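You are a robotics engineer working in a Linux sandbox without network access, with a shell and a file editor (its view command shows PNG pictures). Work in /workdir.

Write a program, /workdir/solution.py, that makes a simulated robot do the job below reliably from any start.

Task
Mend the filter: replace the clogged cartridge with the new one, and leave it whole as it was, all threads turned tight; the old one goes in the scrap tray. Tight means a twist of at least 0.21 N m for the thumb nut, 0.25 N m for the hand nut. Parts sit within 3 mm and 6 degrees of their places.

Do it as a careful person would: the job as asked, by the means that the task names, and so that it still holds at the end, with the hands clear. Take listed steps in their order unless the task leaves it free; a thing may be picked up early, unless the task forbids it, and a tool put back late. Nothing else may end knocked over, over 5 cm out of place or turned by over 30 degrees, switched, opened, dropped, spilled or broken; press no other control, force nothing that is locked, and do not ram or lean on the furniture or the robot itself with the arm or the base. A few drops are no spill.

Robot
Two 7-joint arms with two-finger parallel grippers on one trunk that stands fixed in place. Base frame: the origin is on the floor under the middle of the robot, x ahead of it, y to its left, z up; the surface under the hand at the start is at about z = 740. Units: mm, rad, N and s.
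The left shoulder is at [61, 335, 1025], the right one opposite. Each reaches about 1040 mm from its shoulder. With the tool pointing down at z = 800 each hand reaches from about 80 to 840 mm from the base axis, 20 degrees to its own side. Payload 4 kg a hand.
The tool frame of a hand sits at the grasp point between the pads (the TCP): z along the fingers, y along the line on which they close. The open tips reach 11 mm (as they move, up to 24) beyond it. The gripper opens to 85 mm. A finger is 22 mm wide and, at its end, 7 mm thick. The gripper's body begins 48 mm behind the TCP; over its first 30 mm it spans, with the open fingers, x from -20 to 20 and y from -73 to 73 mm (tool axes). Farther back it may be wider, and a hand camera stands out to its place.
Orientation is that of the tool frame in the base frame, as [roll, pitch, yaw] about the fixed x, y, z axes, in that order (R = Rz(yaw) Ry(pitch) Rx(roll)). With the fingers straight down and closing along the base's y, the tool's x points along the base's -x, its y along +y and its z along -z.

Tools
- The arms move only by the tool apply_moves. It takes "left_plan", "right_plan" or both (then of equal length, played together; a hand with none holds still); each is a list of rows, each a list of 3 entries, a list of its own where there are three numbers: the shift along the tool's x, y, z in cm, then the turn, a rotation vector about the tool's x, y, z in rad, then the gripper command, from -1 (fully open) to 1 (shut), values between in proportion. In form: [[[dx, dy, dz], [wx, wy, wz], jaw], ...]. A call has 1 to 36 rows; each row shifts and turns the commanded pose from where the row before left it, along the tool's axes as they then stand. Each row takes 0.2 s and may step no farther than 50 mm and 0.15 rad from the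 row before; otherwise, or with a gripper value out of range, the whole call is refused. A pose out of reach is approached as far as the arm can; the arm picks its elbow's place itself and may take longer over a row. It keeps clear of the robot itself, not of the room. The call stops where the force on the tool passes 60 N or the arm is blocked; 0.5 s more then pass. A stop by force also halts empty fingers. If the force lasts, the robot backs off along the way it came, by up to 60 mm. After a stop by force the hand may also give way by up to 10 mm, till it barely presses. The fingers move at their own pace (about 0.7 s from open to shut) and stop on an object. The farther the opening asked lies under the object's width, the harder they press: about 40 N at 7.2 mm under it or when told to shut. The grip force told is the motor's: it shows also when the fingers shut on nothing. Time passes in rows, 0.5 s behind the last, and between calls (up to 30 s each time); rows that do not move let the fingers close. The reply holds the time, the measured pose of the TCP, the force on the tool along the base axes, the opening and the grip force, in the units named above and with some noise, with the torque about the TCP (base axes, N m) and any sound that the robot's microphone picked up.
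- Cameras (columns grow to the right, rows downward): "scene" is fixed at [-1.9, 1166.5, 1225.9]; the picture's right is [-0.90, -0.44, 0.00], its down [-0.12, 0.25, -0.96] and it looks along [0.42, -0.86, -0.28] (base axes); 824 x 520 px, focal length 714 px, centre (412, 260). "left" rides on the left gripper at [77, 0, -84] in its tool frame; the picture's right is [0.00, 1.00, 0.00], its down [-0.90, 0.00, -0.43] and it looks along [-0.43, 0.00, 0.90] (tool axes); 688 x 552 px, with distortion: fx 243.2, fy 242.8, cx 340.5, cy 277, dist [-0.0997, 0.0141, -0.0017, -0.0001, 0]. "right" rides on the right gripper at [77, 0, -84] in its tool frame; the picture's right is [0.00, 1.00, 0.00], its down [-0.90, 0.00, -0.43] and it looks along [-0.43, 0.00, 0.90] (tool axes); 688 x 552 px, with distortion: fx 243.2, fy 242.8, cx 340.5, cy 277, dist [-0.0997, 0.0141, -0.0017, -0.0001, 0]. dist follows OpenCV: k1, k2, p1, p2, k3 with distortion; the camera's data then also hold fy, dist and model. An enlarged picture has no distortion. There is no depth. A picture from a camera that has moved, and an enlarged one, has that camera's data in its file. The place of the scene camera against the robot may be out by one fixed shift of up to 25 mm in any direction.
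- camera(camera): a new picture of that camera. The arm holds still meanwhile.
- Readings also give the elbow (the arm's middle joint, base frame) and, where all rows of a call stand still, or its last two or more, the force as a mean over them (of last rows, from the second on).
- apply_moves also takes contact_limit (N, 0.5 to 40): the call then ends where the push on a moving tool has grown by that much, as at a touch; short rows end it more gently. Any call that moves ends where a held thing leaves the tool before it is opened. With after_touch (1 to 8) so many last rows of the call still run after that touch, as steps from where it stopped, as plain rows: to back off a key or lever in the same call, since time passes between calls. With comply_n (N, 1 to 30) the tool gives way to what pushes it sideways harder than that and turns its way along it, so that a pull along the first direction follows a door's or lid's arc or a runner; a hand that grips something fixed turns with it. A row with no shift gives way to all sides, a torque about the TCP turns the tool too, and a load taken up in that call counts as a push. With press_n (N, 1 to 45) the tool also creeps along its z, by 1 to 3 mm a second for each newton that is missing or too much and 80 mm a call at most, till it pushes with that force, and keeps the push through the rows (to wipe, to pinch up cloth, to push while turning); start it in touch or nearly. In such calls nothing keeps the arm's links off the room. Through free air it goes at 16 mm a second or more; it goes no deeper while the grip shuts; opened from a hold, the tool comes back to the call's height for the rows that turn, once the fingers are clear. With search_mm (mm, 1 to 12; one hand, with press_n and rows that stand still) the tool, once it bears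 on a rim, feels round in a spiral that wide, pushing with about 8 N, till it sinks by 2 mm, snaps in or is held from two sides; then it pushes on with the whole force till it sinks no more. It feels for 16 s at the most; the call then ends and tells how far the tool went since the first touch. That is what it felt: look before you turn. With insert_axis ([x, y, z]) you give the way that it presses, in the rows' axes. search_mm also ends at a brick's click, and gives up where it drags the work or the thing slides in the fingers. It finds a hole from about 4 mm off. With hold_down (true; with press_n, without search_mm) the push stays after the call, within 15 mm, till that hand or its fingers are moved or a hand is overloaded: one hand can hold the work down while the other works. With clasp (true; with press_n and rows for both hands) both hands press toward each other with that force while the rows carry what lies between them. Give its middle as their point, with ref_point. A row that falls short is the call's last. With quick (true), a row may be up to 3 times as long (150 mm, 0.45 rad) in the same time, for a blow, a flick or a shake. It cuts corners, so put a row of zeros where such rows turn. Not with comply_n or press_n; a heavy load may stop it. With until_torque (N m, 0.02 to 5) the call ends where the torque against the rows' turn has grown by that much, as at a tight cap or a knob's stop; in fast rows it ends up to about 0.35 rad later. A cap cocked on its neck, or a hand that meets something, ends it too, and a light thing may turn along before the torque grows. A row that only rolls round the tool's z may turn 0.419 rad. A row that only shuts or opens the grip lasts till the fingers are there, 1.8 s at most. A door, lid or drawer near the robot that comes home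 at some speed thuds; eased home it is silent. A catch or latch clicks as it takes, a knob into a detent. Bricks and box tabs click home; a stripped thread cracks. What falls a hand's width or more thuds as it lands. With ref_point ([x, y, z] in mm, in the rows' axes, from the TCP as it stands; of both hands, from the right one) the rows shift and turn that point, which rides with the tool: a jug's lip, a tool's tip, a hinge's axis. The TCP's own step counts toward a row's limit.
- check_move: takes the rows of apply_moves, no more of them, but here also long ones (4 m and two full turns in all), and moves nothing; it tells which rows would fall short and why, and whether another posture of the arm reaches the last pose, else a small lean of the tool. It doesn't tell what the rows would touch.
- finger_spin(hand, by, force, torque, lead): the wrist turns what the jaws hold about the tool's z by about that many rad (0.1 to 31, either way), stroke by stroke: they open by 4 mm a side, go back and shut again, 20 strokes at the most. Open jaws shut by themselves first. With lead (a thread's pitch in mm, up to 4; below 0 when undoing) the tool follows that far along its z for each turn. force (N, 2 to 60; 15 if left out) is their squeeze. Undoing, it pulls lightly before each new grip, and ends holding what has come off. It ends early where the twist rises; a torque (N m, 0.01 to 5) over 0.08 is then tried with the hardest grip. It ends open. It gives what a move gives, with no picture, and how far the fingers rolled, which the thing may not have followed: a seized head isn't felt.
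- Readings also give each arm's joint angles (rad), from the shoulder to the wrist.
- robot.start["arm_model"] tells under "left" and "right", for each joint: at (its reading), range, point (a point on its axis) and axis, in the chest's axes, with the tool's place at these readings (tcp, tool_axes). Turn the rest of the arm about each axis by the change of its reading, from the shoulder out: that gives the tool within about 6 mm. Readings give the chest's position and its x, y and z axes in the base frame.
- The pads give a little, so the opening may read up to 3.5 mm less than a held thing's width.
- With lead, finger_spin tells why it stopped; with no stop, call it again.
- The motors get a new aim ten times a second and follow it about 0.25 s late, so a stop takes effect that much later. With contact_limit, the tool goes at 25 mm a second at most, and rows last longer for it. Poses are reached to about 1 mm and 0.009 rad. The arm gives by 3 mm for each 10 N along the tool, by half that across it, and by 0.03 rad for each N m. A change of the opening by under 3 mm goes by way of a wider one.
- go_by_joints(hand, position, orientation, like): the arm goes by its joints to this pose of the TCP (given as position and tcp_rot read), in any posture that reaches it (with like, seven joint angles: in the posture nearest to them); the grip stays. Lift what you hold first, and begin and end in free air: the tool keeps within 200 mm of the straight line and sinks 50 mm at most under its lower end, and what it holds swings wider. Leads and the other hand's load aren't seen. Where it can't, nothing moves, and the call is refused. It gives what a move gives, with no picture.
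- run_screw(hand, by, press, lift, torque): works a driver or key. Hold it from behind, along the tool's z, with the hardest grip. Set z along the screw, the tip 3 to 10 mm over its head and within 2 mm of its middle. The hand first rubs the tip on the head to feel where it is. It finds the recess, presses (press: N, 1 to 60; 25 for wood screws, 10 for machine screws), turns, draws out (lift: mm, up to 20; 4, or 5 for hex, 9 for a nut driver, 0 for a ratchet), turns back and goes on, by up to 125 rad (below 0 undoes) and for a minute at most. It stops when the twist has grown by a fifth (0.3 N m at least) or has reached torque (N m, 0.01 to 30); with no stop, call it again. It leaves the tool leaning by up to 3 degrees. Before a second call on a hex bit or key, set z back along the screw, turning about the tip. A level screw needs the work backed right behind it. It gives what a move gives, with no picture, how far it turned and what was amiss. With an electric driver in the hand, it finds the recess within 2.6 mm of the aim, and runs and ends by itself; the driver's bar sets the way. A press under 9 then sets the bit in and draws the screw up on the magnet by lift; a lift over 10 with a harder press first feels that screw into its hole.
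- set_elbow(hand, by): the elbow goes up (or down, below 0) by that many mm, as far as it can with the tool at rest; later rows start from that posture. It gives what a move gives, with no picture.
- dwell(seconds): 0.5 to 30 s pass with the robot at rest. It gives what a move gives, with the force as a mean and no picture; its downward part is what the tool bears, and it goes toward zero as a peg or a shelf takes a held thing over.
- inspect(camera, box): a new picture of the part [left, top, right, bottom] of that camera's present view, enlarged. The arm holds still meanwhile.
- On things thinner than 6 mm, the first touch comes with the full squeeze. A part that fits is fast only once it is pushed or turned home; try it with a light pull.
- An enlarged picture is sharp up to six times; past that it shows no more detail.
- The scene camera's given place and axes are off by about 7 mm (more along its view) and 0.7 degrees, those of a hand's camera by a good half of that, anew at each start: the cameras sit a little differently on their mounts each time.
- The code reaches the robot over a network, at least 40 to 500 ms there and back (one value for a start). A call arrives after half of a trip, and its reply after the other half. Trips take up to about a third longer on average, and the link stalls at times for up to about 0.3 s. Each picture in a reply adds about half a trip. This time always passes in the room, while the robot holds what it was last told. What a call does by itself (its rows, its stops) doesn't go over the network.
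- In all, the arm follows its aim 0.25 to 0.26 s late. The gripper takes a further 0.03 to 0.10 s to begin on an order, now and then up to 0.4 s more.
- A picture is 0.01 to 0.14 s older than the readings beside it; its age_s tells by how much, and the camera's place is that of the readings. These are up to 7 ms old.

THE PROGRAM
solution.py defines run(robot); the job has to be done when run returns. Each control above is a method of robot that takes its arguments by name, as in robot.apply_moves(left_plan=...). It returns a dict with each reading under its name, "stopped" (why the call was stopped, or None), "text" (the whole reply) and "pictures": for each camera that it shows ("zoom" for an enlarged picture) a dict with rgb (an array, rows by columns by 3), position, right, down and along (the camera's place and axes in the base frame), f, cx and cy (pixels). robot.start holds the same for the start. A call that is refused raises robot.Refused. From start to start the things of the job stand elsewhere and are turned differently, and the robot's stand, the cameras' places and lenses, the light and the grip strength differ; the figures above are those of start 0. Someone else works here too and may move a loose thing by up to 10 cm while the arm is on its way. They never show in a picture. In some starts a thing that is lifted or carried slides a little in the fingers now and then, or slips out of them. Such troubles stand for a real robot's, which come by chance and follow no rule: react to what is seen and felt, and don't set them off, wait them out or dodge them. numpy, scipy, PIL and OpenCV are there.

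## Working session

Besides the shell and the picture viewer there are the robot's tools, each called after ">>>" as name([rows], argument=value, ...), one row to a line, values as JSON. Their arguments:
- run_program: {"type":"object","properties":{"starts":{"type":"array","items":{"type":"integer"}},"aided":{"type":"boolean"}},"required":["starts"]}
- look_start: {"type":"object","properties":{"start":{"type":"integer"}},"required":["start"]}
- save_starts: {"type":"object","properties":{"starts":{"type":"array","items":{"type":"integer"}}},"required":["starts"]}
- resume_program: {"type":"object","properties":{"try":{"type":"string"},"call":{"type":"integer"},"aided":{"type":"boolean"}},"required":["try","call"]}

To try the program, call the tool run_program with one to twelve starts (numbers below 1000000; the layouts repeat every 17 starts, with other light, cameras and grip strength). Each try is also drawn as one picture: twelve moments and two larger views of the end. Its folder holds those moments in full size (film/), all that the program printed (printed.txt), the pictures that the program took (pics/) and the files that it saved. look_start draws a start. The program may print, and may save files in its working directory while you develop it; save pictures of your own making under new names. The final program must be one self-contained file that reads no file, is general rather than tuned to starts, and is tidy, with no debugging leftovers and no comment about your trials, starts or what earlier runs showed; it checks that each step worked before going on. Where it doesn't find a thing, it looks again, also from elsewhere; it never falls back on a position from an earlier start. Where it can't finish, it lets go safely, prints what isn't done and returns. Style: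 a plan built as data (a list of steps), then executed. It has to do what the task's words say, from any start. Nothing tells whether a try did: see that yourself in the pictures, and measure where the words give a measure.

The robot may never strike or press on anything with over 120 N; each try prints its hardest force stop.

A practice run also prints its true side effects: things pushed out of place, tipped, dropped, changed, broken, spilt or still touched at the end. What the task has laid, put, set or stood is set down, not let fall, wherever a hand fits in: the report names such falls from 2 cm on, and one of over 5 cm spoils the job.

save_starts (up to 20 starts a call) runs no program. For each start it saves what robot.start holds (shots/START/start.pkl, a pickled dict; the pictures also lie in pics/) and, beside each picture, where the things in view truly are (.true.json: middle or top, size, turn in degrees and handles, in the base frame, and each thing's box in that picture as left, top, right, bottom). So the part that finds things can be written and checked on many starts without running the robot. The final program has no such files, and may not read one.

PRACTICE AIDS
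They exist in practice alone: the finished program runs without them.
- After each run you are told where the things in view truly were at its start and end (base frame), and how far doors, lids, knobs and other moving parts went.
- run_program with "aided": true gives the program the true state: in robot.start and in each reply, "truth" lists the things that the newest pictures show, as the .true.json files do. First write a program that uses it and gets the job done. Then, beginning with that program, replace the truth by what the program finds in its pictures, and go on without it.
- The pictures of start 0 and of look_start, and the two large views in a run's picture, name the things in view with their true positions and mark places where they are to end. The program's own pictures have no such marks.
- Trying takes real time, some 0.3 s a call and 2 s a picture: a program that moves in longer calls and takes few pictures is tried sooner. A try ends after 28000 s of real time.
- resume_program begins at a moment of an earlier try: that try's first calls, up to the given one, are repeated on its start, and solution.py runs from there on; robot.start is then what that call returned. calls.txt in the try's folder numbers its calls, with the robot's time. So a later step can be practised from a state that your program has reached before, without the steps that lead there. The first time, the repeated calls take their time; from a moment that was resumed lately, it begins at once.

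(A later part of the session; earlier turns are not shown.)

```bash
cd /workdir && ls && wc -l src/*.py && cat src/00_head.py src/10_hand.py
```

```text
build.sh
dev
ev.py
mkexp.py
mont.py
pics
runs
shots
show.py
solution.py
src
start0
summ.py
   83 src/00_head.py
  202 src/10_hand.py
  312 src/20_sight.py
  112 src/22_fallen.py
  856 src/30_job.py
 1565 total
"""Replace the clogged cartridge of the rainwater filter and build the filter up again.

Lengths are in mm, angles in rad, forces in N, twists in N m; places are in the base frame.
"""
import contextlib
import functools
import itertools
import math
from dataclasses import dataclass, replace

import cv2
import numpy as np
from scipy.ndimage import binary_opening, gaussian_filter1d
from scipy.optimize import least_squares
from scipy.spatial.transform import Rotation

TABLE = 740.0
CELL = 3.0
ROD_TOP = TABLE + 173.0
SPIGOT = 36.0               # of each cartridge from the rod
BOWL_RADIUS, BOWL_TOP = 67.5, TABLE + 36.0
PLATE_TOP = TABLE + 6.0
LEAFLET_HEIGHT, LEAFLET_SLOPE = 270.0, 1.6
GAP = 20.0                  # under a part that is carried
CLEAR = ROD_TOP + GAP       # the foot of a part that is carried passes over everything at this height
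TRAY_SIZE = (150.0, 120.0, 35.0)
TRAY_FLOOR = TABLE + 4.0
ATTEMPTS = 6
CAMERA_BEHIND = 77.0        # of the hand's camera behind the TCP
HIGH = TABLE + 305.0        # an empty hand passes over everything at this height
NEAREST = 270.0             # the camera keeps this far ahead of the trunk
TRIANGLE = np.array([[0.0, 0.0], [-60.0, 125.0], [-40.0, -130.0]])      # places to look from, about a thing
HOVER = 65.0                # of the hand over its gripping height for a close look
SWING = 2.5                 # the wrist may turn this far from the middle of its range
PULL = 2.8                  # a nut is lifted in such steps to feel whether its thread holds
FINGER_ROW = 290            # the fingers show below this row of a picture
STOWED_JOINTS = (0.0, -0.3, 0.0, 1.3, 0.0, 1.1)


@dataclass(frozen=True)
class Part:
    name: str
    colour: str
    width: float            # between the jaws
    height: float           # from its foot to its top face
    piece: float            # the height of the piece at its top that it is gripped by
    face: float             # radius of its top face
    radius: float           # of the room it takes up
    seat: float             # of its foot over the table, in the filter
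    grip: float             # of the TCP over its foot
    aside: float = 0.0      # of its middle ahead of the TCP, so that the hand misses the rod
    lead: float = 0.0       # of its thread
    travel: float = 0.0     # along its thread, from tight to free
    twist: float = 0.0      # that it is turned tight with
    free: float = CLEAR     # the height of its foot from which it can leave the filter sideways
    mark: float = 0.0       # radius of a ring that only its underside shows
    pip: float = 0.0        # stands up from its top face by this much
    tell: tuple = ()        # width, height and rise of another piece, which tells its top end from its foot


HAND_NUT = Part("hand nut", "black", 38.0, 20.0, 20.0, 16.7, 19.0, 163.0, 24.0, lead=1.0, travel=6.3, twist=0.36,
                mark=4.5)
WASHER = Part("sealing washer", "red", 28.0, 10.0, 10.0, 13.3, 14.0, 153.0, 25.5)
COVER = Part("filter cover", "blue", 44.0, 127.0, 18.0, 20.7, 62.0, 26.0, 133.5, tell=(123.0, 109.0, -63.5))
THUMB_NUT = Part("thumb nut", "yellow", 30.0, 16.0, 14.0, 14.5, 15.0, 106.0, 26.0, lead=1.5, travel=10.0, twist=0.3,
                 mark=10.0, tell=(20.0, 4.0, -7.0))
BAR = Part("clamp bar", "yellow", 24.0, 10.0, 10.0, 12.0, 50.0, 96.0, 26.0, aside=30.0)
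OLD = Part("clogged cartridge", "tan", 36.0, 70.0, 70.0, 17.9, 18.0, 26.0, 76.0, free=BOWL_TOP + 25.0,
           pip=7.0, tell=(10.0, 7.0, 38.5))
NEW = replace(OLD, name="new cartridge", colour="white")
CARBON = replace(OLD, name="carbon cartridge", colour="green")


class Trouble(Exception):
    """A step that did not work."""


class Lost(Trouble):
    """A part is not where it should be."""

    def __init__(self, part, what):
        super().__init__(f"the {part.name} {what}")
        self.part = part


# ---------------------------------------------------------------- the arms

def wrap(angle):
    return (angle + math.pi) % (2 * math.pi) - math.pi


def unit(angle):
    return np.array([np.cos(angle), np.sin(angle)])


def turn(vector):
    return Rotation.from_rotvec(vector).as_matrix()


def tool_axes(heading, lean=0.0):
    """Fingers down and the camera looking along `heading`; a lean tips the fingers that way too."""
    c, s = math.cos(heading), math.sin(heading)
    return np.array([[-c, -s, 0.0], [-s, c, 0.0], [0.0, 0.0, -1.0]]) @ turn([0.0, -lean, 0.0])


@functools.cache
def hand_skin(opening):
    """Points that fill out the fingers, links, body, wrist and fittings of a hand, in its own axes."""
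    jaw = opening / 2
    boxes = [((-11, 11), (jaw, jaw + 8), (-20, 23)), ((-14, 14), (jaw, jaw + 30), (-45, -22)), ((-20, 20), (0, 70), (-95, -48)),
             ((-40, 40), (0, 40), (-310, -100)), ((-54, -32), (0, 17), (-126, -86)), ((62, 95), (0, 17), (-120, -87)),
             ((40, 76), (0, 45), (-165, -140))]
    half = [point for box in boxes
            for point in itertools.product(*(np.linspace(low, high, 2 + int((high - low) / 14)) for low, high in box))]
    return np.concatenate([half, np.multiply(half, [1, -1, 1])])


def jaw_for(opening):
    return float(np.clip(1.0 - opening / 42.5, -1.0, 1.0))


class Hand:
    """One arm. It keeps its aim as a place, a heading that is not wrapped, and a lean."""

    def __init__(self, robot, side):
        self.robot, self.side = robot, side
        self.model = robot.start["arm_model"][side]
        self.chest = np.array(robot.start["chest position"], float)
        shoulder, elbow, wrist = np.array(self.model["point"])[1::2]
        self.shoulder = self.chest + shoulder
        self.length = np.linalg.norm(wrist - self.model["tcp"])
        upper, lower = self.links = np.linalg.norm(elbow - shoulder), np.linalg.norm(wrist - elbow)
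        folded = np.linalg.norm([upper, 0.0] + lower * unit(self.model["range"][3][1]))
        self.span = (folded + 20.0, upper + lower - 15.0)
        self.jaw, self.load, self.snug = -1.0, None, 0.0
        self.read(robot.start)
        self.aim, self.heading, self.lean = self.pos.copy(), self.measured_heading(), 0.0

    def read(self, reply):
        key = self.side + "_"
        self.pos = np.array(reply[key + "position"], float)
        self.rot = Rotation.from_euler("xyz", reply[key + "tcp_rot"]).as_matrix()
        self.joints = np.array(reply[key + "joint angles"], float)
        self.width = reply[key + "gripper_width"]
        self.force = np.array(reply.get(key + "mean force", reply[key + "wrist_force"]), float)
        self.twist = reply[key + "torque"][2]
        self.stopped = reply["stopped"]

    def measured_heading(self):
        return math.atan2(-self.rot[0, 1], self.rot[1, 1])

    def aim_here(self):
        self.aim, self.lean = self.pos.copy(), math.asin(self.rot[:2, 2] @ unit(self.measured_heading()))
        self.heading += wrap(self.measured_heading() - self.heading)

    def easy_heading(self, xy):
        """The heading that leaves the wrist in the middle of its range."""
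        return math.atan2(self.shoulder[1] - xy[1], self.shoulder[0] - xy[0]) % (2 * math.pi)

    def within_range(self, xy, heading):
        easy = self.easy_heading(xy)
        return easy + wrap(heading - easy)

    def stretch(self, pos, heading=0.0, lean=0.0):
        """By how much a pose is too far from the shoulder or, below zero, too near."""
        along = tool_axes(heading, lean)[:, 2]
        wrist = pos - self.length * along - self.shoulder
        distance, (upper, lower) = np.linalg.norm(wrist), self.links
        if not self.span[0] <= distance <= self.span[1]:
            return distance - np.clip(distance, *self.span)
        slope = math.asin(wrist[2] / distance) - math.acos((distance ** 2 + lower ** 2 - upper ** 2) / (2 * distance * lower))
        forearm = [*(math.cos(slope) * unit(math.atan2(wrist[1], wrist[0]))), math.sin(slope)]
        return float(along @ forearm < math.cos(self.model["range"][5][1] - 0.07))

    def reachable(self, pos, heading=0.0, lean=0.0):
        """The nearest place at the same height that the arm reaches."""
        pos = np.array(pos, float)
        for _ in range(100):
            stretch = self.stretch(pos, heading, lean)
            if not stretch:
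                break
            pos[:2] += math.copysign(4.0, stretch) * unit(self.easy_heading(pos))
        return pos

    def by_joints(self, pos, rot, like):
        self.read(self.robot.go_by_joints(
            hand=self.side, position=[float(v) for v in pos], like=[float(v) for v in like],
            orientation=Rotation.from_matrix(rot).as_euler("xyz").tolist()))

    def unwind(self):
        """In free air, bring the elbow upright and the wrist to the middle of its range."""
        heading = self.easy_heading(self.aim)
        self.by_joints(self.aim, tool_axes(heading), [wrap(math.pi - heading), 0.2, 0.0, 1.5, 0.0, 1.45, 0.0])
        self.heading, self.lean = heading, 0.0

    def stow(self):
        """Raise the arm in front of its own shoulder, out of the other arm's way."""
        joints = np.array([*STOWED_JOINTS, np.clip(self.joints[6], -2.6, 2.6)])
        rot, shift = np.eye(3), np.zeros(3)
        for axis, point, angle in zip(self.model["axis"], self.model["point"], joints - self.model["at"]):
            step = turn(np.array(axis) * angle)
            shift, rot = shift + rot @ (point - step @ point), rot @ step
        self.by_joints(self.chest + rot @ self.model["tcp"] + shift, rot @ np.array(self.model["tool_axes"]).T, joints)

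    def still(self, count=1):
        return [[[0.0, 0.0, 0.0], [0.0, 0.0, 0.0], self.jaw]] * count

    def play(self, rows, **options):
        for first in range(0, len(rows), 36):
            self.read(self.robot.apply_moves(**{self.side + "_plan": rows[first:first + 36]}, **options))
            if self.stopped:
                break

    def take(self, part):
        self.load, self.snug = part, self.width

    def check_load(self):
        if self.load and self.width < self.snug - 3.5:
            part, self.load = self.load, None
            raise Lost(part, "slipped out of the fingers")

    def move(self, pos, heading=None, lean=None, step=40.0, hold=0, **options):
        """A straight move. False where it ended early; the aim is then where it got to."""
        shift = np.array(pos, float) - self.aim
        swing = 0.0 if heading is None else heading - self.heading
        tip = 0.0 if lean is None else lean - self.lean
        count = max(1, math.ceil(np.linalg.norm(shift) / step), math.ceil(math.hypot(swing, tip) / 0.145))
        frames = [tool_axes(self.heading + swing * i / count, self.lean + tip * i / count) for i in range(count + 1)]
        rows = [[(a.T @ shift / count / 10).tolist(), Rotation.from_matrix(a.T @ b).as_rotvec().tolist(), self.jaw]
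                for a, b in zip(frames, frames[1:])]
        self.play(rows + self.still(hold), **options)
        done = 1.0
        if self.stopped and abs(swing) * 60.0 > np.linalg.norm(shift):
            done = np.clip(0.5 + wrap(self.measured_heading() - self.heading - swing / 2) / swing, 0.0, 1.0)
        elif self.stopped and shift @ shift > 0.01:
            done = np.clip((self.pos - self.aim) @ shift / (shift @ shift), 0.0, 1.0)
        self.aim, self.heading, self.lean = self.aim + shift * done, self.heading + swing * done, self.lean + tip * done
        astray = (np.linalg.norm(self.pos - self.aim) > 10.0
                  or abs(wrap(self.measured_heading() - self.heading)) > 0.1)
        if astray:
            self.aim_here()
        self.check_load()
        return not (self.stopped or astray)

    def go(self, pos, heading=None, lean=None, **options):
        """A straight move through free air."""
        if not self.move(pos, heading, lean, **options):
            raise Trouble(f"the hand did not get to {np.round(pos)}: {self.stopped or 'out of reach'}")

    def to_height(self, z, **options):
        return self.move([self.aim[0], self.aim[1], z], **options)

    def settle(self, tolerance=0.4):
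        """Take out what the arm misses its aim by."""
        goal = tool_axes(self.heading, self.lean)
        for _ in range(5):
            miss = self.aim - self.pos
            twist = Rotation.from_matrix(self.rot.T @ goal).as_rotvec()
            askew = np.linalg.norm(twist) > 0.008
            if np.linalg.norm(miss[:2]) < tolerance and abs(miss[2]) < 2 * tolerance and not askew:
                return
            if np.linalg.norm(miss) > 25 or np.linalg.norm(twist) > 0.14:
                raise Trouble("the arm does not reach its aim")
            self.play([[(goal.T @ miss * 0.08).tolist(), (twist * 0.8 * askew).tolist(), self.jaw]] + self.still())
            self.check_load()

    def set_jaw(self, opening, wait=1):
        self.jaw = jaw_for(opening)
        self.play(self.still(wait))

    def feel_in(self):
        """Feel round for the hole under the held part, and push the part on."""
        self.play(self.still(), press_n=8.0, search_mm=4.0)
        self.aim = self.pos.copy()
        self.check_load()

    def tighten(self, part):
        """Turn a nut until the twist is reached. True where it was."""
        self.load = None
        reply = self.robot.finger_spin(hand=self.side, by=4.0, force=20.0, torque=part.twist, lead=part.lead)
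        self.read(reply)
        self.aim_here()
        self.heading, self.jaw = self.within_range(self.aim, self.heading), jaw_for(self.width)
        NOTE("tighten", reply["text"][-150:].replace("\n", " | "), self.heading - self.easy_heading(self.aim))
        return "rose to the torque" in reply["text"]
```

```bash
cd /workdir && cat src/20_sight.py
```

```text
# ---------------------------------------------------------------- seeing

def ramp(value, zero, one):
    return np.clip((value - zero) / (one - zero), 0.0, 1.0)


def grid(x_range, y_range, cell):
    return np.dstack(np.meshgrid(np.arange(*x_range, cell), np.arange(*y_range, cell), indexing="ij"))


def patch(middle, half, cell):
    return grid((middle[0] - half, middle[0] + half + cell / 2), (middle[1] - half, middle[1] + half + cell / 2), cell)


def ring_mean(image, inner, outer):
    """The mean over a ring round each cell; the radii are in cells."""
    size = math.ceil(outer)
    distance = np.hypot(*np.mgrid[-size:size + 1, -size:size + 1])
    kernel = ((distance >= inner) & (distance <= outer)).astype(np.float32)
    return cv2.filter2D(image.astype(np.float32), -1, kernel / kernel.sum(), borderType=cv2.BORDER_CONSTANT)


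def grown(image, margin):
    """The highest value within a margin round each cell of the map."""
    size = 2 * round(margin / CELL) + 1
    return cv2.dilate(image.astype(np.float32), cv2.getStructuringElement(cv2.MORPH_ELLIPSE, (size, size)))


def peak(score):
    return np.unravel_index(np.argmax(score), score.shape)


MAP = grid((90.0, 990.0), (-810.0, 810.0), CELL)


def disc(middle, radius):
    return np.linalg.norm(MAP - middle, axis=2) < radius


def slab(middle, yaw, size):
    return (np.abs((MAP - middle) @ turn([0.0, 0.0, yaw])[:2, :2]) < np.divide(size, 2)).all(axis=2)


def map_values(image, xy):
    cells = np.clip(np.round((xy - MAP[0, 0]) / CELL).astype(int), 0, np.array(image.shape[:2]) - 1)
    return image[cells[..., 0], cells[..., 1]]


# How much a spot looks like a colour, from its brightness and its redness and blueness against the table's.
COLOURS = {
    "black": lambda light, red, blue: ramp(-light, 0.0, 1.0) * ramp(red, 0.5, 0.25),
    "white": lambda light, red, blue: ramp(light + 1.5 * np.minimum(red, 0.12) + 1.5 * np.minimum(blue, 0.22), -1.0, 1.5) * 4,
    "yellow": lambda light, red, blue: ramp(-blue, 0.05, 0.45) * ramp(red, 0.6, 0.4),
    "orange": lambda light, red, blue: ramp(red, 0.3, 0.55) * ramp(-blue, 0.05, 0.25),
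    "red": lambda light, red, blue: ramp(red, 0.35, 0.8),
    "blue": lambda light, red, blue: ramp(blue, 0.2, 0.5),
    "tan": lambda light, red, blue: ramp(red, 0.08, 0.22) * ramp(red, 0.6, 0.45) * ramp(light, -0.7, -0.3),
}


class View:
    """A picture and where it was taken from. `mount` is the camera's true shift and turn on the hand."""

    def __init__(self, picture, tool=np.eye(3), mount=np.zeros(6), rows=None):
        self.picture, self.tool, self.rows = picture, tool, rows or picture["rgb"].shape[0] - 2
        logs = np.log(picture["rgb"].astype(np.float32) + 10.0)
        self.tones = cv2.GaussianBlur(
            np.dstack([logs.mean(axis=2), logs[..., 0] - logs[..., 1], logs[..., 2] - logs[..., 1]]), (0, 0), 0.7)
        self.set_mount(mount)

    def set_mount(self, mount):
        axes = np.array([self.picture[name] for name in ("right", "down", "along")], float).T
        self.axes = turn(self.tool @ mount[3:]) @ axes
        self.place = self.picture["position"] + self.tool @ mount[:3]

    def project(self, xy, z):
        """The pixels of points at height z, and which of them are in the picture."""
        lens = self.picture
        xy = np.asarray(xy, float)
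        ray = (np.concatenate([xy, np.broadcast_to(z, xy.shape[:-1])[..., None]], axis=-1) - self.place) @ self.axes
        ahead = ray[..., 2] > 0.45 * np.linalg.norm(ray, axis=-1)
        x, y = np.moveaxis(ray[..., :2] / np.where(ahead, ray[..., 2], 1e6)[..., None], -1, 0)
        if "dist" in lens:
            k1, k2, p1, p2, k3 = lens["dist"]
            r2 = x * x + y * y
            k = 1 + r2 * (k1 + r2 * (k2 + r2 * k3))
            x, y = x * k + 2 * p1 * x * y + p2 * (r2 + 2 * x * x), y * k + p1 * (r2 + 2 * y * y) + 2 * p2 * x * y
        u, v = lens["cx"] + lens["f"] * x, lens["cy"] + lens.get("fy", lens["f"]) * y
        return u, v, ahead & (u > 1) & (v > 1) & (u < self.tones.shape[1] - 2) & (v < self.rows)

    def rays(self, xy, z):
        return (np.column_stack([xy, np.full(len(xy), z)]) - self.place) @ self.axes

    def land(self, rays, z):
        """Where rays, given in the camera's axes, come to height z."""
        ways = rays @ self.axes.T
        return self.place[:2] + ways[:, :2] * ((z - self.place[2]) / ways[:, 2:])

    def sample(self, xy, z, image=None):
        u, v, seen = self.project(xy, z)
        image = self.tones if image is None else image
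        return cv2.remap(image, u.astype(np.float32), v.astype(np.float32), cv2.INTER_LINEAR), seen

    def table_tones(self):
        tones, seen = self.sample(grid((280.0, 600.0), (-450.0, 600.0), 8.0), TABLE)
        return np.median(tones[seen] if seen.any() else self.tones.reshape(-1, 3), axis=0)

    def colour(self, name, xy, z):
        tones, seen = self.sample(xy, z)
        return COLOURS[name](*np.moveaxis(tones - self.table_tones, -1, 0)) * seen, seen

    def seen(self):
        return self.project(MAP, TABLE)[2]

    def bare(self):
        """The cells of the map that show the table with nothing on it: the largest stretch without edges."""
        smooth = cv2.GaussianBlur(self.tones, (0, 0), 1.0)
        steps = [cv2.Sobel(smooth, -1, *order, scale=0.125) for order in ((1, 0), (0, 1))]
        edges = np.sqrt(sum(step * step for step in steps).sum(axis=2))
        edges, seen = self.sample(MAP, TABLE, cv2.dilate(edges, np.ones((3, 3))))
        light, red, blue = np.moveaxis(self.sample(MAP, TABLE, smooth)[0] - self.table_tones, -1, 0)
        plain = seen & (edges < max(0.018, 3.0 * np.median(edges[seen]))) & (light > -0.9) & (np.hypot(red, blue) < 0.25)
        count, labels, stats, _ = cv2.connectedComponentsWithStats(plain.astype(np.uint8), connectivity=4)
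        if count < 2:
            return plain
        return labels == 1 + np.argmax(stats[1:, cv2.CC_STAT_AREA])


def footprint(part, yaw, margin, cell):
    """A mask of the part's top face, grown by a margin."""
    half = math.ceil((BAR.radius + 20 if part is BAR else part.face + 20) / cell)
    xy = np.dstack(np.mgrid[-half:half + 1, -half:half + 1]) * cell
    if part is BAR:
        return (np.abs(xy @ unit(yaw)) <= BAR.radius + margin) & (np.abs(xy @ unit(yaw + math.pi / 2)) <= BAR.face + margin)
    return np.linalg.norm(xy, axis=2) <= part.face + margin


def colour_scores(view, part, xy, z):
    """How well the part's colour and shape stand out at each cell, and at which yaw."""
    cell = xy[1, 0, 0] - xy[0, 0, 0]
    likeness, seen = view.colour(part.colour, xy, z)
    yaws = np.radians(np.arange(0, 180, 6) if part is BAR else [0])
    scores = []
    for yaw in yaws:
        inside, rim = footprint(part, yaw, -2.0, cell), footprint(part, yaw, 14.0, cell) & ~footprint(part, yaw, 4.0, cell)
        kernel = (inside / inside.sum() - rim / rim.sum()).astype(np.float32)
        scores.append(cv2.filter2D(likeness.astype(np.float32), -1, kernel))
    return np.max(scores, axis=0) * (ring_mean(seen, 0, (part.face + 14) / cell) > 0.99), yaws[np.argmax(scores, axis=0)]


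def best_cells(score, xy, count, apart, least):
    """The highest peaks of a score, some way apart."""
    score = score.copy()
    for _ in range(count):
        cell = peak(score)
        if score[cell] <= least:
            return
        yield cell
        score[np.linalg.norm(xy - xy[cell], axis=2) < apart] = -np.inf


def filter_places(views, bare):
    """Where the closed filter may stand: a patch that hides the table, with a dark bowl, yellow bar and black nut."""
    def mean_over_views(colour, z, inner, outer):
        looks = [view.colour(colour, MAP, z) for view in views]
        total = sum(ring_mean(likeness, inner / CELL, outer / CELL) for likeness, _ in looks)
        return total / np.maximum(sum(seen for _, seen in looks), 1)

    score = (ramp(ring_mean(~bare, 0, 75 / CELL), 0.7, 1.0) * ramp(ring_mean(bare, 110 / CELL, 140 / CELL), 0.1, 0.7)
             * ramp(mean_over_views("yellow", TABLE + BAR.seat + BAR.height, 0, 50), 0.0, 0.1)
             * mean_over_views("black", TABLE + COVER.seat, 35, 62)
             * (0.3 + mean_over_views("black", TABLE + HAND_NUT.seat + HAND_NUT.height, 0, 16)))
    return [MAP[cell] for cell in best_cells(score, MAP, 3, 80.0, 0.03)]


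def bowl_place(view, near, reach):
    """The middle of the filter's dark bowl, within `reach` of a guess."""
    cell = max(0.5, reach / 50)
    band = 8 * cell
    xy = patch(near, reach + BOWL_RADIUS + band, cell)
    light = view.sample(xy, BOWL_TOP)[0][..., 0]
    dark = ramp(light, *np.percentile(light, 75) - [0.0, 1.0])
    inside, outside = (ring_mean(dark, r / cell, (r + band) / cell) for r in (BOWL_RADIUS - band, BOWL_RADIUS))
    return xy[peak((inside - outside) * (np.linalg.norm(xy - near, axis=2) < reach))]


def tray_place(view):
    """The middle of the tray and the way that its long side runs, or None."""
    likeness, seen = view.colour("orange", MAP, TABLE + TRAY_SIZE[2])
    mask = cv2.morphologyEx((likeness > 0.3).astype(np.uint8), cv2.MORPH_CLOSE, np.ones((5, 5), np.uint8))
    count, labels = cv2.connectedComponents(mask)
    for label in range(1, count):
        cells = MAP[labels == label].astype(np.float32)
        middle, sides, angle = cv2.minAreaRect(cells)
        distance = np.linalg.norm(MAP - middle, axis=2)
        if (np.abs(np.sort(sides)[::-1] - TRAY_SIZE[:2]).max() < 22 and len(cells) * CELL ** 2 > 0.7 * np.prod(sides)
                and view.bare[(distance > 110) & (distance < 130)].mean() > 0.3):
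            return np.array(middle), math.radians(angle + 90 * (sides[0] < sides[1]))
    return None


def loose_places(view, part, bare):
    """Where the part may stand on the table, each with its yaw."""
    score, yaws = colour_scores(view, part, MAP, TABLE + part.height)
    open_round = ring_mean(bare, (part.radius + 14) / CELL, (part.radius + 32) / CELL)
    return score * ramp(open_round, 0.3, 0.9), yaws


def outline(part):
    """Points round the part's top face, and the way out of the face at each."""
    if part is not BAR:
        normals = unit(np.linspace(0, 2 * math.pi, 90, endpoint=False)).T
        return part.face * normals, normals
    sides = [([x, y * BAR.face], [0, y]) for y in (-1, 1) for x in np.linspace(-42, 42, 29)]
    ends = [([x * (BAR.radius - 1), y], [x, 0]) for x in (-1, 1) for y in np.linspace(-6, 6, 9)]
    return tuple(np.array(sides + ends, float).transpose(1, 0, 2))


def edge_offsets(view, points, normals, z, reach):
    """How far out from each point the first clear edge lies; nan where there is none."""
    step = 0.1
    offsets = np.arange(-reach - 0.5, reach + 0.5, step)
    tangents = normals[:, ::-1] * [-1, 1]
    lines = points[:, None] + offsets[:, None] * normals[:, None]
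    samples = [view.sample(lines + side * tangents[:, None], z) for side in np.linspace(-0.5, 0.5, 5)]
    profiles = np.mean([tones for tones, _ in samples], axis=0)
    blur = max(0.15, 1.0 * (view.place[2] - z) / view.picture["f"])
    slope = np.linalg.norm(gaussian_filter1d(profiles, blur / step, axis=1, order=1, mode="nearest"), axis=2) * blur / step
    floor = np.maximum(max(0.008, 3.0 * np.percentile(slope, 30)), 0.2 * slope.max(axis=1, keepdims=True))
    crest = (slope[:, 1:-1] > floor) & (slope[:, 1:-1] >= slope[:, :-2]) & (slope[:, 1:-1] > slope[:, 2:])
    return np.where(crest.any(axis=1) & samples[2][1].all(axis=1), offsets[1 + crest.argmax(axis=1)], np.nan)


@dataclass
class Fit:
    xy: np.ndarray
    yaw: float
    swell: float            # how much farther out the edge lies than it should
    share: float            # of the outline that agrees
    points: np.ndarray

    @property
    def good(self):
        return self.share > 0.55 and abs(self.swell) < 1.2


def fit_outline(view, part, xy, z, yaw=0.0):
    """Lay the outline of the part's top face on its edges, from a guess within a few mm."""
    model, ways = outline(part)
    xy, swell = np.array(xy, float), 0.0
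    for reach in (4.5, 3.0, 2.0, 1.5):
        spin = turn([0.0, 0.0, yaw])[:2, :2]
        arms, normals = (model + swell * ways) @ spin.T, ways @ spin.T
        offsets = edge_offsets(view, xy + arms, normals, z, reach)
        found = np.isfinite(offsets)
        if found.sum() < 15:
            return Fit(xy, yaw, swell, 0.0, arms[:0])
        levers = arms[:, 0] * normals[:, 1] - arms[:, 1] * normals[:, 0]
        effect = np.column_stack([normals, levers / 30.0, np.ones(len(arms))])[found]
        picks = np.random.default_rng(0).integers(found.sum(), size=(200, 6))
        trials = (np.linalg.pinv(effect[picks], rcond=0.02) @ offsets[found][picks][..., None])[..., 0]
        costs = np.minimum(np.abs(trials @ effect.T - offsets[found]), 0.5).mean(axis=1)
        change = trials[np.argmin(costs + 0.05 * np.abs(swell + trials[:, 3]))]
        for _ in range(3):
            agree = np.abs(effect @ change - offsets[found]) < 0.45
            change = np.linalg.lstsq(effect[agree], offsets[found][agree], rcond=0.02)[0]
        points = (xy + arms + offsets[:, None] * normals)[found][agree]
        xy, yaw, swell = xy + change[:2], yaw + change[2] / 30.0, float(np.clip(swell + change[3], -3.0, 3.0))
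    return Fit(xy, yaw, swell, agree.sum() / len(model), points)


def locate(view, part, xy, z, yaw=0.0, reach=12.0):
    """The part's top face in a close picture, within `reach` of a guess, or None."""
    cell = 0.5
    model, ways = outline(part)
    steps = round(reach / cell)
    area = patch(xy, np.abs(model).max() + reach + 8, cell)
    tones, seen = view.sample(area, z)
    slopes = np.array(np.gradient(cv2.GaussianBlur(tones, (0, 0), 1.2), axis=(0, 1))) * seen[..., None]
    guesses = []
    for trial_yaw in yaw + np.radians([-6, -3, 0, 3, 6] if part is BAR else [0]):
        spin = turn([0.0, 0.0, trial_yaw])[:2, :2]
        votes = 0.0
        for point, way in zip(model[::2] @ spin.T, ways[::2] @ spin.T):
            i, j = np.round((xy + point - area[0, 0]) / cell).astype(int)
            across = np.tensordot(way, slopes[:, i - steps:i + steps + 1, j - steps:j + steps + 1], 1)
            votes = votes + np.tanh(np.linalg.norm(across, axis=2) / 0.03)
        places = patch(xy, steps * cell, cell)
        guesses += [(votes[best], places[best], trial_yaw) for best in best_cells(votes, places, 3, 3.0, 0.0)]
    guesses.sort(key=lambda guess: -guess[0])
    fits = [fit_outline(view, part, place, z, trial_yaw) for _, place, trial_yaw in guesses[:3]]
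    return max((fit for fit in fits if fit.good), key=lambda fit: fit.share - 0.2 * abs(fit.swell), default=None)


def calibrate(sightings, z, radius, guess):
    """The camera's mount and the middle of a disc, from views and the points on its rim in each."""
    rays = [view.rays(points, z) for view, points in sightings]

    def misses(values):
        rims = []
        for (view, _), ray in zip(sightings, rays):
            view.set_mount(values[:6])
            rims.append(np.linalg.norm(view.land(ray, z) - values[6:8], axis=1) - radius - values[8])
        return np.concatenate([*rims, values[:3] / 5.0, values[3:6] / 0.01, values[8:] / 0.3])

    result = least_squares(misses, [0.0] * 6 + [*guess, 0.0], x_scale=[1, 1, 1, 0.01, 0.01, 0.01, 1, 1, 1])
    return result.x[:6], result.x[6:8], float(np.std(result.fun[:-7]))
```

```bash
cd /workdir && cat src/22_fallen.py
```

```text
# ---------------------------------------------------------------- seeing a part that fell

WAYS = np.exp(1j * np.arange(48) * math.tau / 48)


def newly_covered(views, relief, bare):
    """The cells of the table that were free and that the views now show covered, though nothing known stands there."""
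    seen = sum(view.seen for view in views)
    covered = sum(view.seen & ~view.bare for view in views)
    return bare & (seen >= 2) & (covered >= 0.75 * seen) & (grown(relief, 9.0) <= TABLE)


def fallen_places(views, part, relief, covered):
    """Where a part that fell may lie: spots of its colour where the table is newly covered, or at the known things."""
    size = np.abs(corners(part)).max() / CELL
    highest = grown(relief, 21.0) + part.height + part.width
    levels = TABLE + np.array([10.0, 25.0, 40.0, 60.0, 85.0, 115.0, 140.0, 165.0])
    scores = []
    for z in levels:
        looks = [view.colour(part.colour, MAP, z) for view in views]
        spots = [(ring_mean(likeness, 0, size) - ring_mean(likeness, size + 1, size + 5), ring_mean(seen, 0, size + 5) > 0.99)
                 for likeness, seen in looks]
        total = sum(np.sqrt(np.maximum(spot, 0)) * whole for spot, whole in spots)
        scores.append(total / np.maximum(sum(whole for _, whole in spots), 2) * (z < highest))
    level = levels[np.argmax(scores, axis=0)]
    within, round_it = ring_mean(covered, 0, size + 2), ring_mean(covered, size + 5, size + 10)
    likely = np.maximum(ramp(within, 0.0, 0.4), 0.5 * (grown(relief, 30.0) > TABLE))
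    score = likely * np.max(scores, axis=0) + 0.5 * (within - round_it)
    return [np.array([*MAP[cell], level[cell]]) for cell in best_cells(score, MAP, 4, 55.0, 0.08)]


@functools.cache
def corners(part):
    """Points round both ends of the piece that a part is gripped by, about the middle of that piece."""
    rim = [(way.real * part.width / 2, way.imag * part.width / 2) for way in WAYS[::2]]
    if part is BAR:
        rim = [(x * along, y * across) for along, across in ((49, 8), (45, 12)) for x in (-1, 1) for y in (-1, 1)]
    return np.array([(x, y, end * part.piece / 2) for x, y in rim for end in (-1, 1)])


def silhouettes(view, part, middles, axes):
    """For each pose, pixels round the piece's silhouette and the way out at each, as complex numbers."""
    points = middles[:, None] + corners(part) @ axes.transpose(0, 2, 1)
    u, v, _ = view.project(points[..., :2], points[..., 2])
    centre = (u + 1j * v).mean(axis=1, keepdims=True)
    arms = u + 1j * v - centre
    lengthwise = np.exp(1j * np.angle(arms @ corners(part)[:, 0 if part is BAR else 2]))[:, None]
    support = ((arms / lengthwise)[..., None] / WAYS).real.max(axis=1)
    rays = np.exp(1j * np.angle(WAYS.real * max(part.piece / part.width, 1 + 2 * (part is BAR)) + 1j * WAYS.imag))
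    reach = support[:, None] / np.maximum((rays[:, None] / WAYS).real, 1e-3)
    return centre + lengthwise * rays * reach.min(axis=2), lengthwise * WAYS[reach.argmin(axis=2)]


def pose_scores(view, part, middles, axes, gap):
    """How well each pose's silhouette parts the part's colour from what is round it, judged `gap` to either side."""
    edge, out = silhouettes(view, part, middles, axes)
    out *= gap * view.picture["f"] / np.linalg.norm(middles[0] - view.place)
    inner, outer = (cv2.remap(view.tones, at.real.astype(np.float32), at.imag.astype(np.float32), cv2.INTER_LINEAR,
                              borderMode=cv2.BORDER_REPLICATE) for at in (edge - out, edge + out))
    within, without = (COLOURS[part.colour](*np.moveaxis(tones - view.table_tones, -1, 0)) for tones in (inner, outer))
    contrast = np.tanh(np.linalg.norm(inner - outer, axis=2) / 0.15)
    return (contrast * ramp(within, -1.0, 1.0) + np.tanh(2 * (within - without))).mean(axis=1) / 2


def breed_pose(views, part, middle, axes, resting):
    """The score, middle and axes of the best pose near a given one. A resting pose only slides and spins."""
    random = np.random.default_rng(0)
    loose = float(not resting)
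    freedom = np.array([[[0.7, 0.7, 1.2 * loose]], [np.array([loose, loose, 1.0]) * 0.8 / np.abs(corners(part)).max()]])
    middles, axes = np.array([middle], float), np.array([axes])
    for spread in np.geomspace(6.0, 0.25, 22):
        parents = np.arange(120) % len(middles)
        change = random.normal(size=(2, len(parents), 3)) * spread * freedom * (np.arange(len(parents)) >= len(middles))[:, None]
        middles, axes = middles[parents] + change[0], turn(change[1]) @ axes[parents]
        scores = np.mean([pose_scores(view, part, middles, axes, 0.6 + spread) for view in views], axis=0)
        best = np.argsort(-scores)[:8]
        middles, axes = middles[best], axes[best]
    return scores.max() - 0.12 * loose, middles[0], axes[0]


def fit_pose(views, part, guess, floor):
    """The score, middle and axes of the part's piece near a guess: standing or lying on a floor, or leaning somehow."""
    standing = (0.0, part.height - part.piece / 2)
    lying = standing if part is BAR else (math.pi / 2, part.radius)
    starts = [(Rotation.from_euler("xyz", [roll, 0.0, math.radians(yaw)]).as_matrix(), floor + rest)
              for yaw, (roll, rest) in ((0, standing), (30, lying), (75, lying), (120, lying), (165, lying))]
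    resting = max((breed_pose(views, part, [*guess[:2], z], axes, True) for axes, z in starts), key=lambda fit: fit[0])
    leaning = [breed_pose(views, part, *start, False) for start in [resting[1:]] + [(guess, axes) for axes, _ in starts]]
    NOTE("   poses", round(resting[0], 2), [round(fit[0], 2) for fit in leaning])
    return max([resting, *leaning], key=lambda fit: fit[0])


def top_end(views, part, middle, axes):
    """The way from the foot of a fitted part to its top, as far as its shape tells."""
    if part.tell:
        width, piece, rise = part.tell
        ends = middle + np.outer([rise, -rise], axes[:, 2])
        first, second = np.sum([pose_scores(view, replace(part, width=width, piece=piece), ends, np.array([axes] * 2), 1.0)
                                for view in views], axis=0)
        NOTE("tell", first, second)
        return axes[:, 2] * math.copysign(1.0, first - second)
    return axes[:, 2] * math.copysign(1.0, axes[2, 2])


def shows_mark(view, part, xy, z):
    """Whether a face shows the ring that is on the part's underside."""
    radii = part.mark + np.arange(-2.5, 2.5, 0.2)
    light = view.sample(xy + radii[:, None, None] * np.column_stack([WAYS.real, WAYS.imag]), z)[0][..., 0]
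    NOTE("   mark", part.name, np.median(np.ptp(light, axis=0)))
    return np.median(np.ptp(light, axis=0)) > 0.22
```

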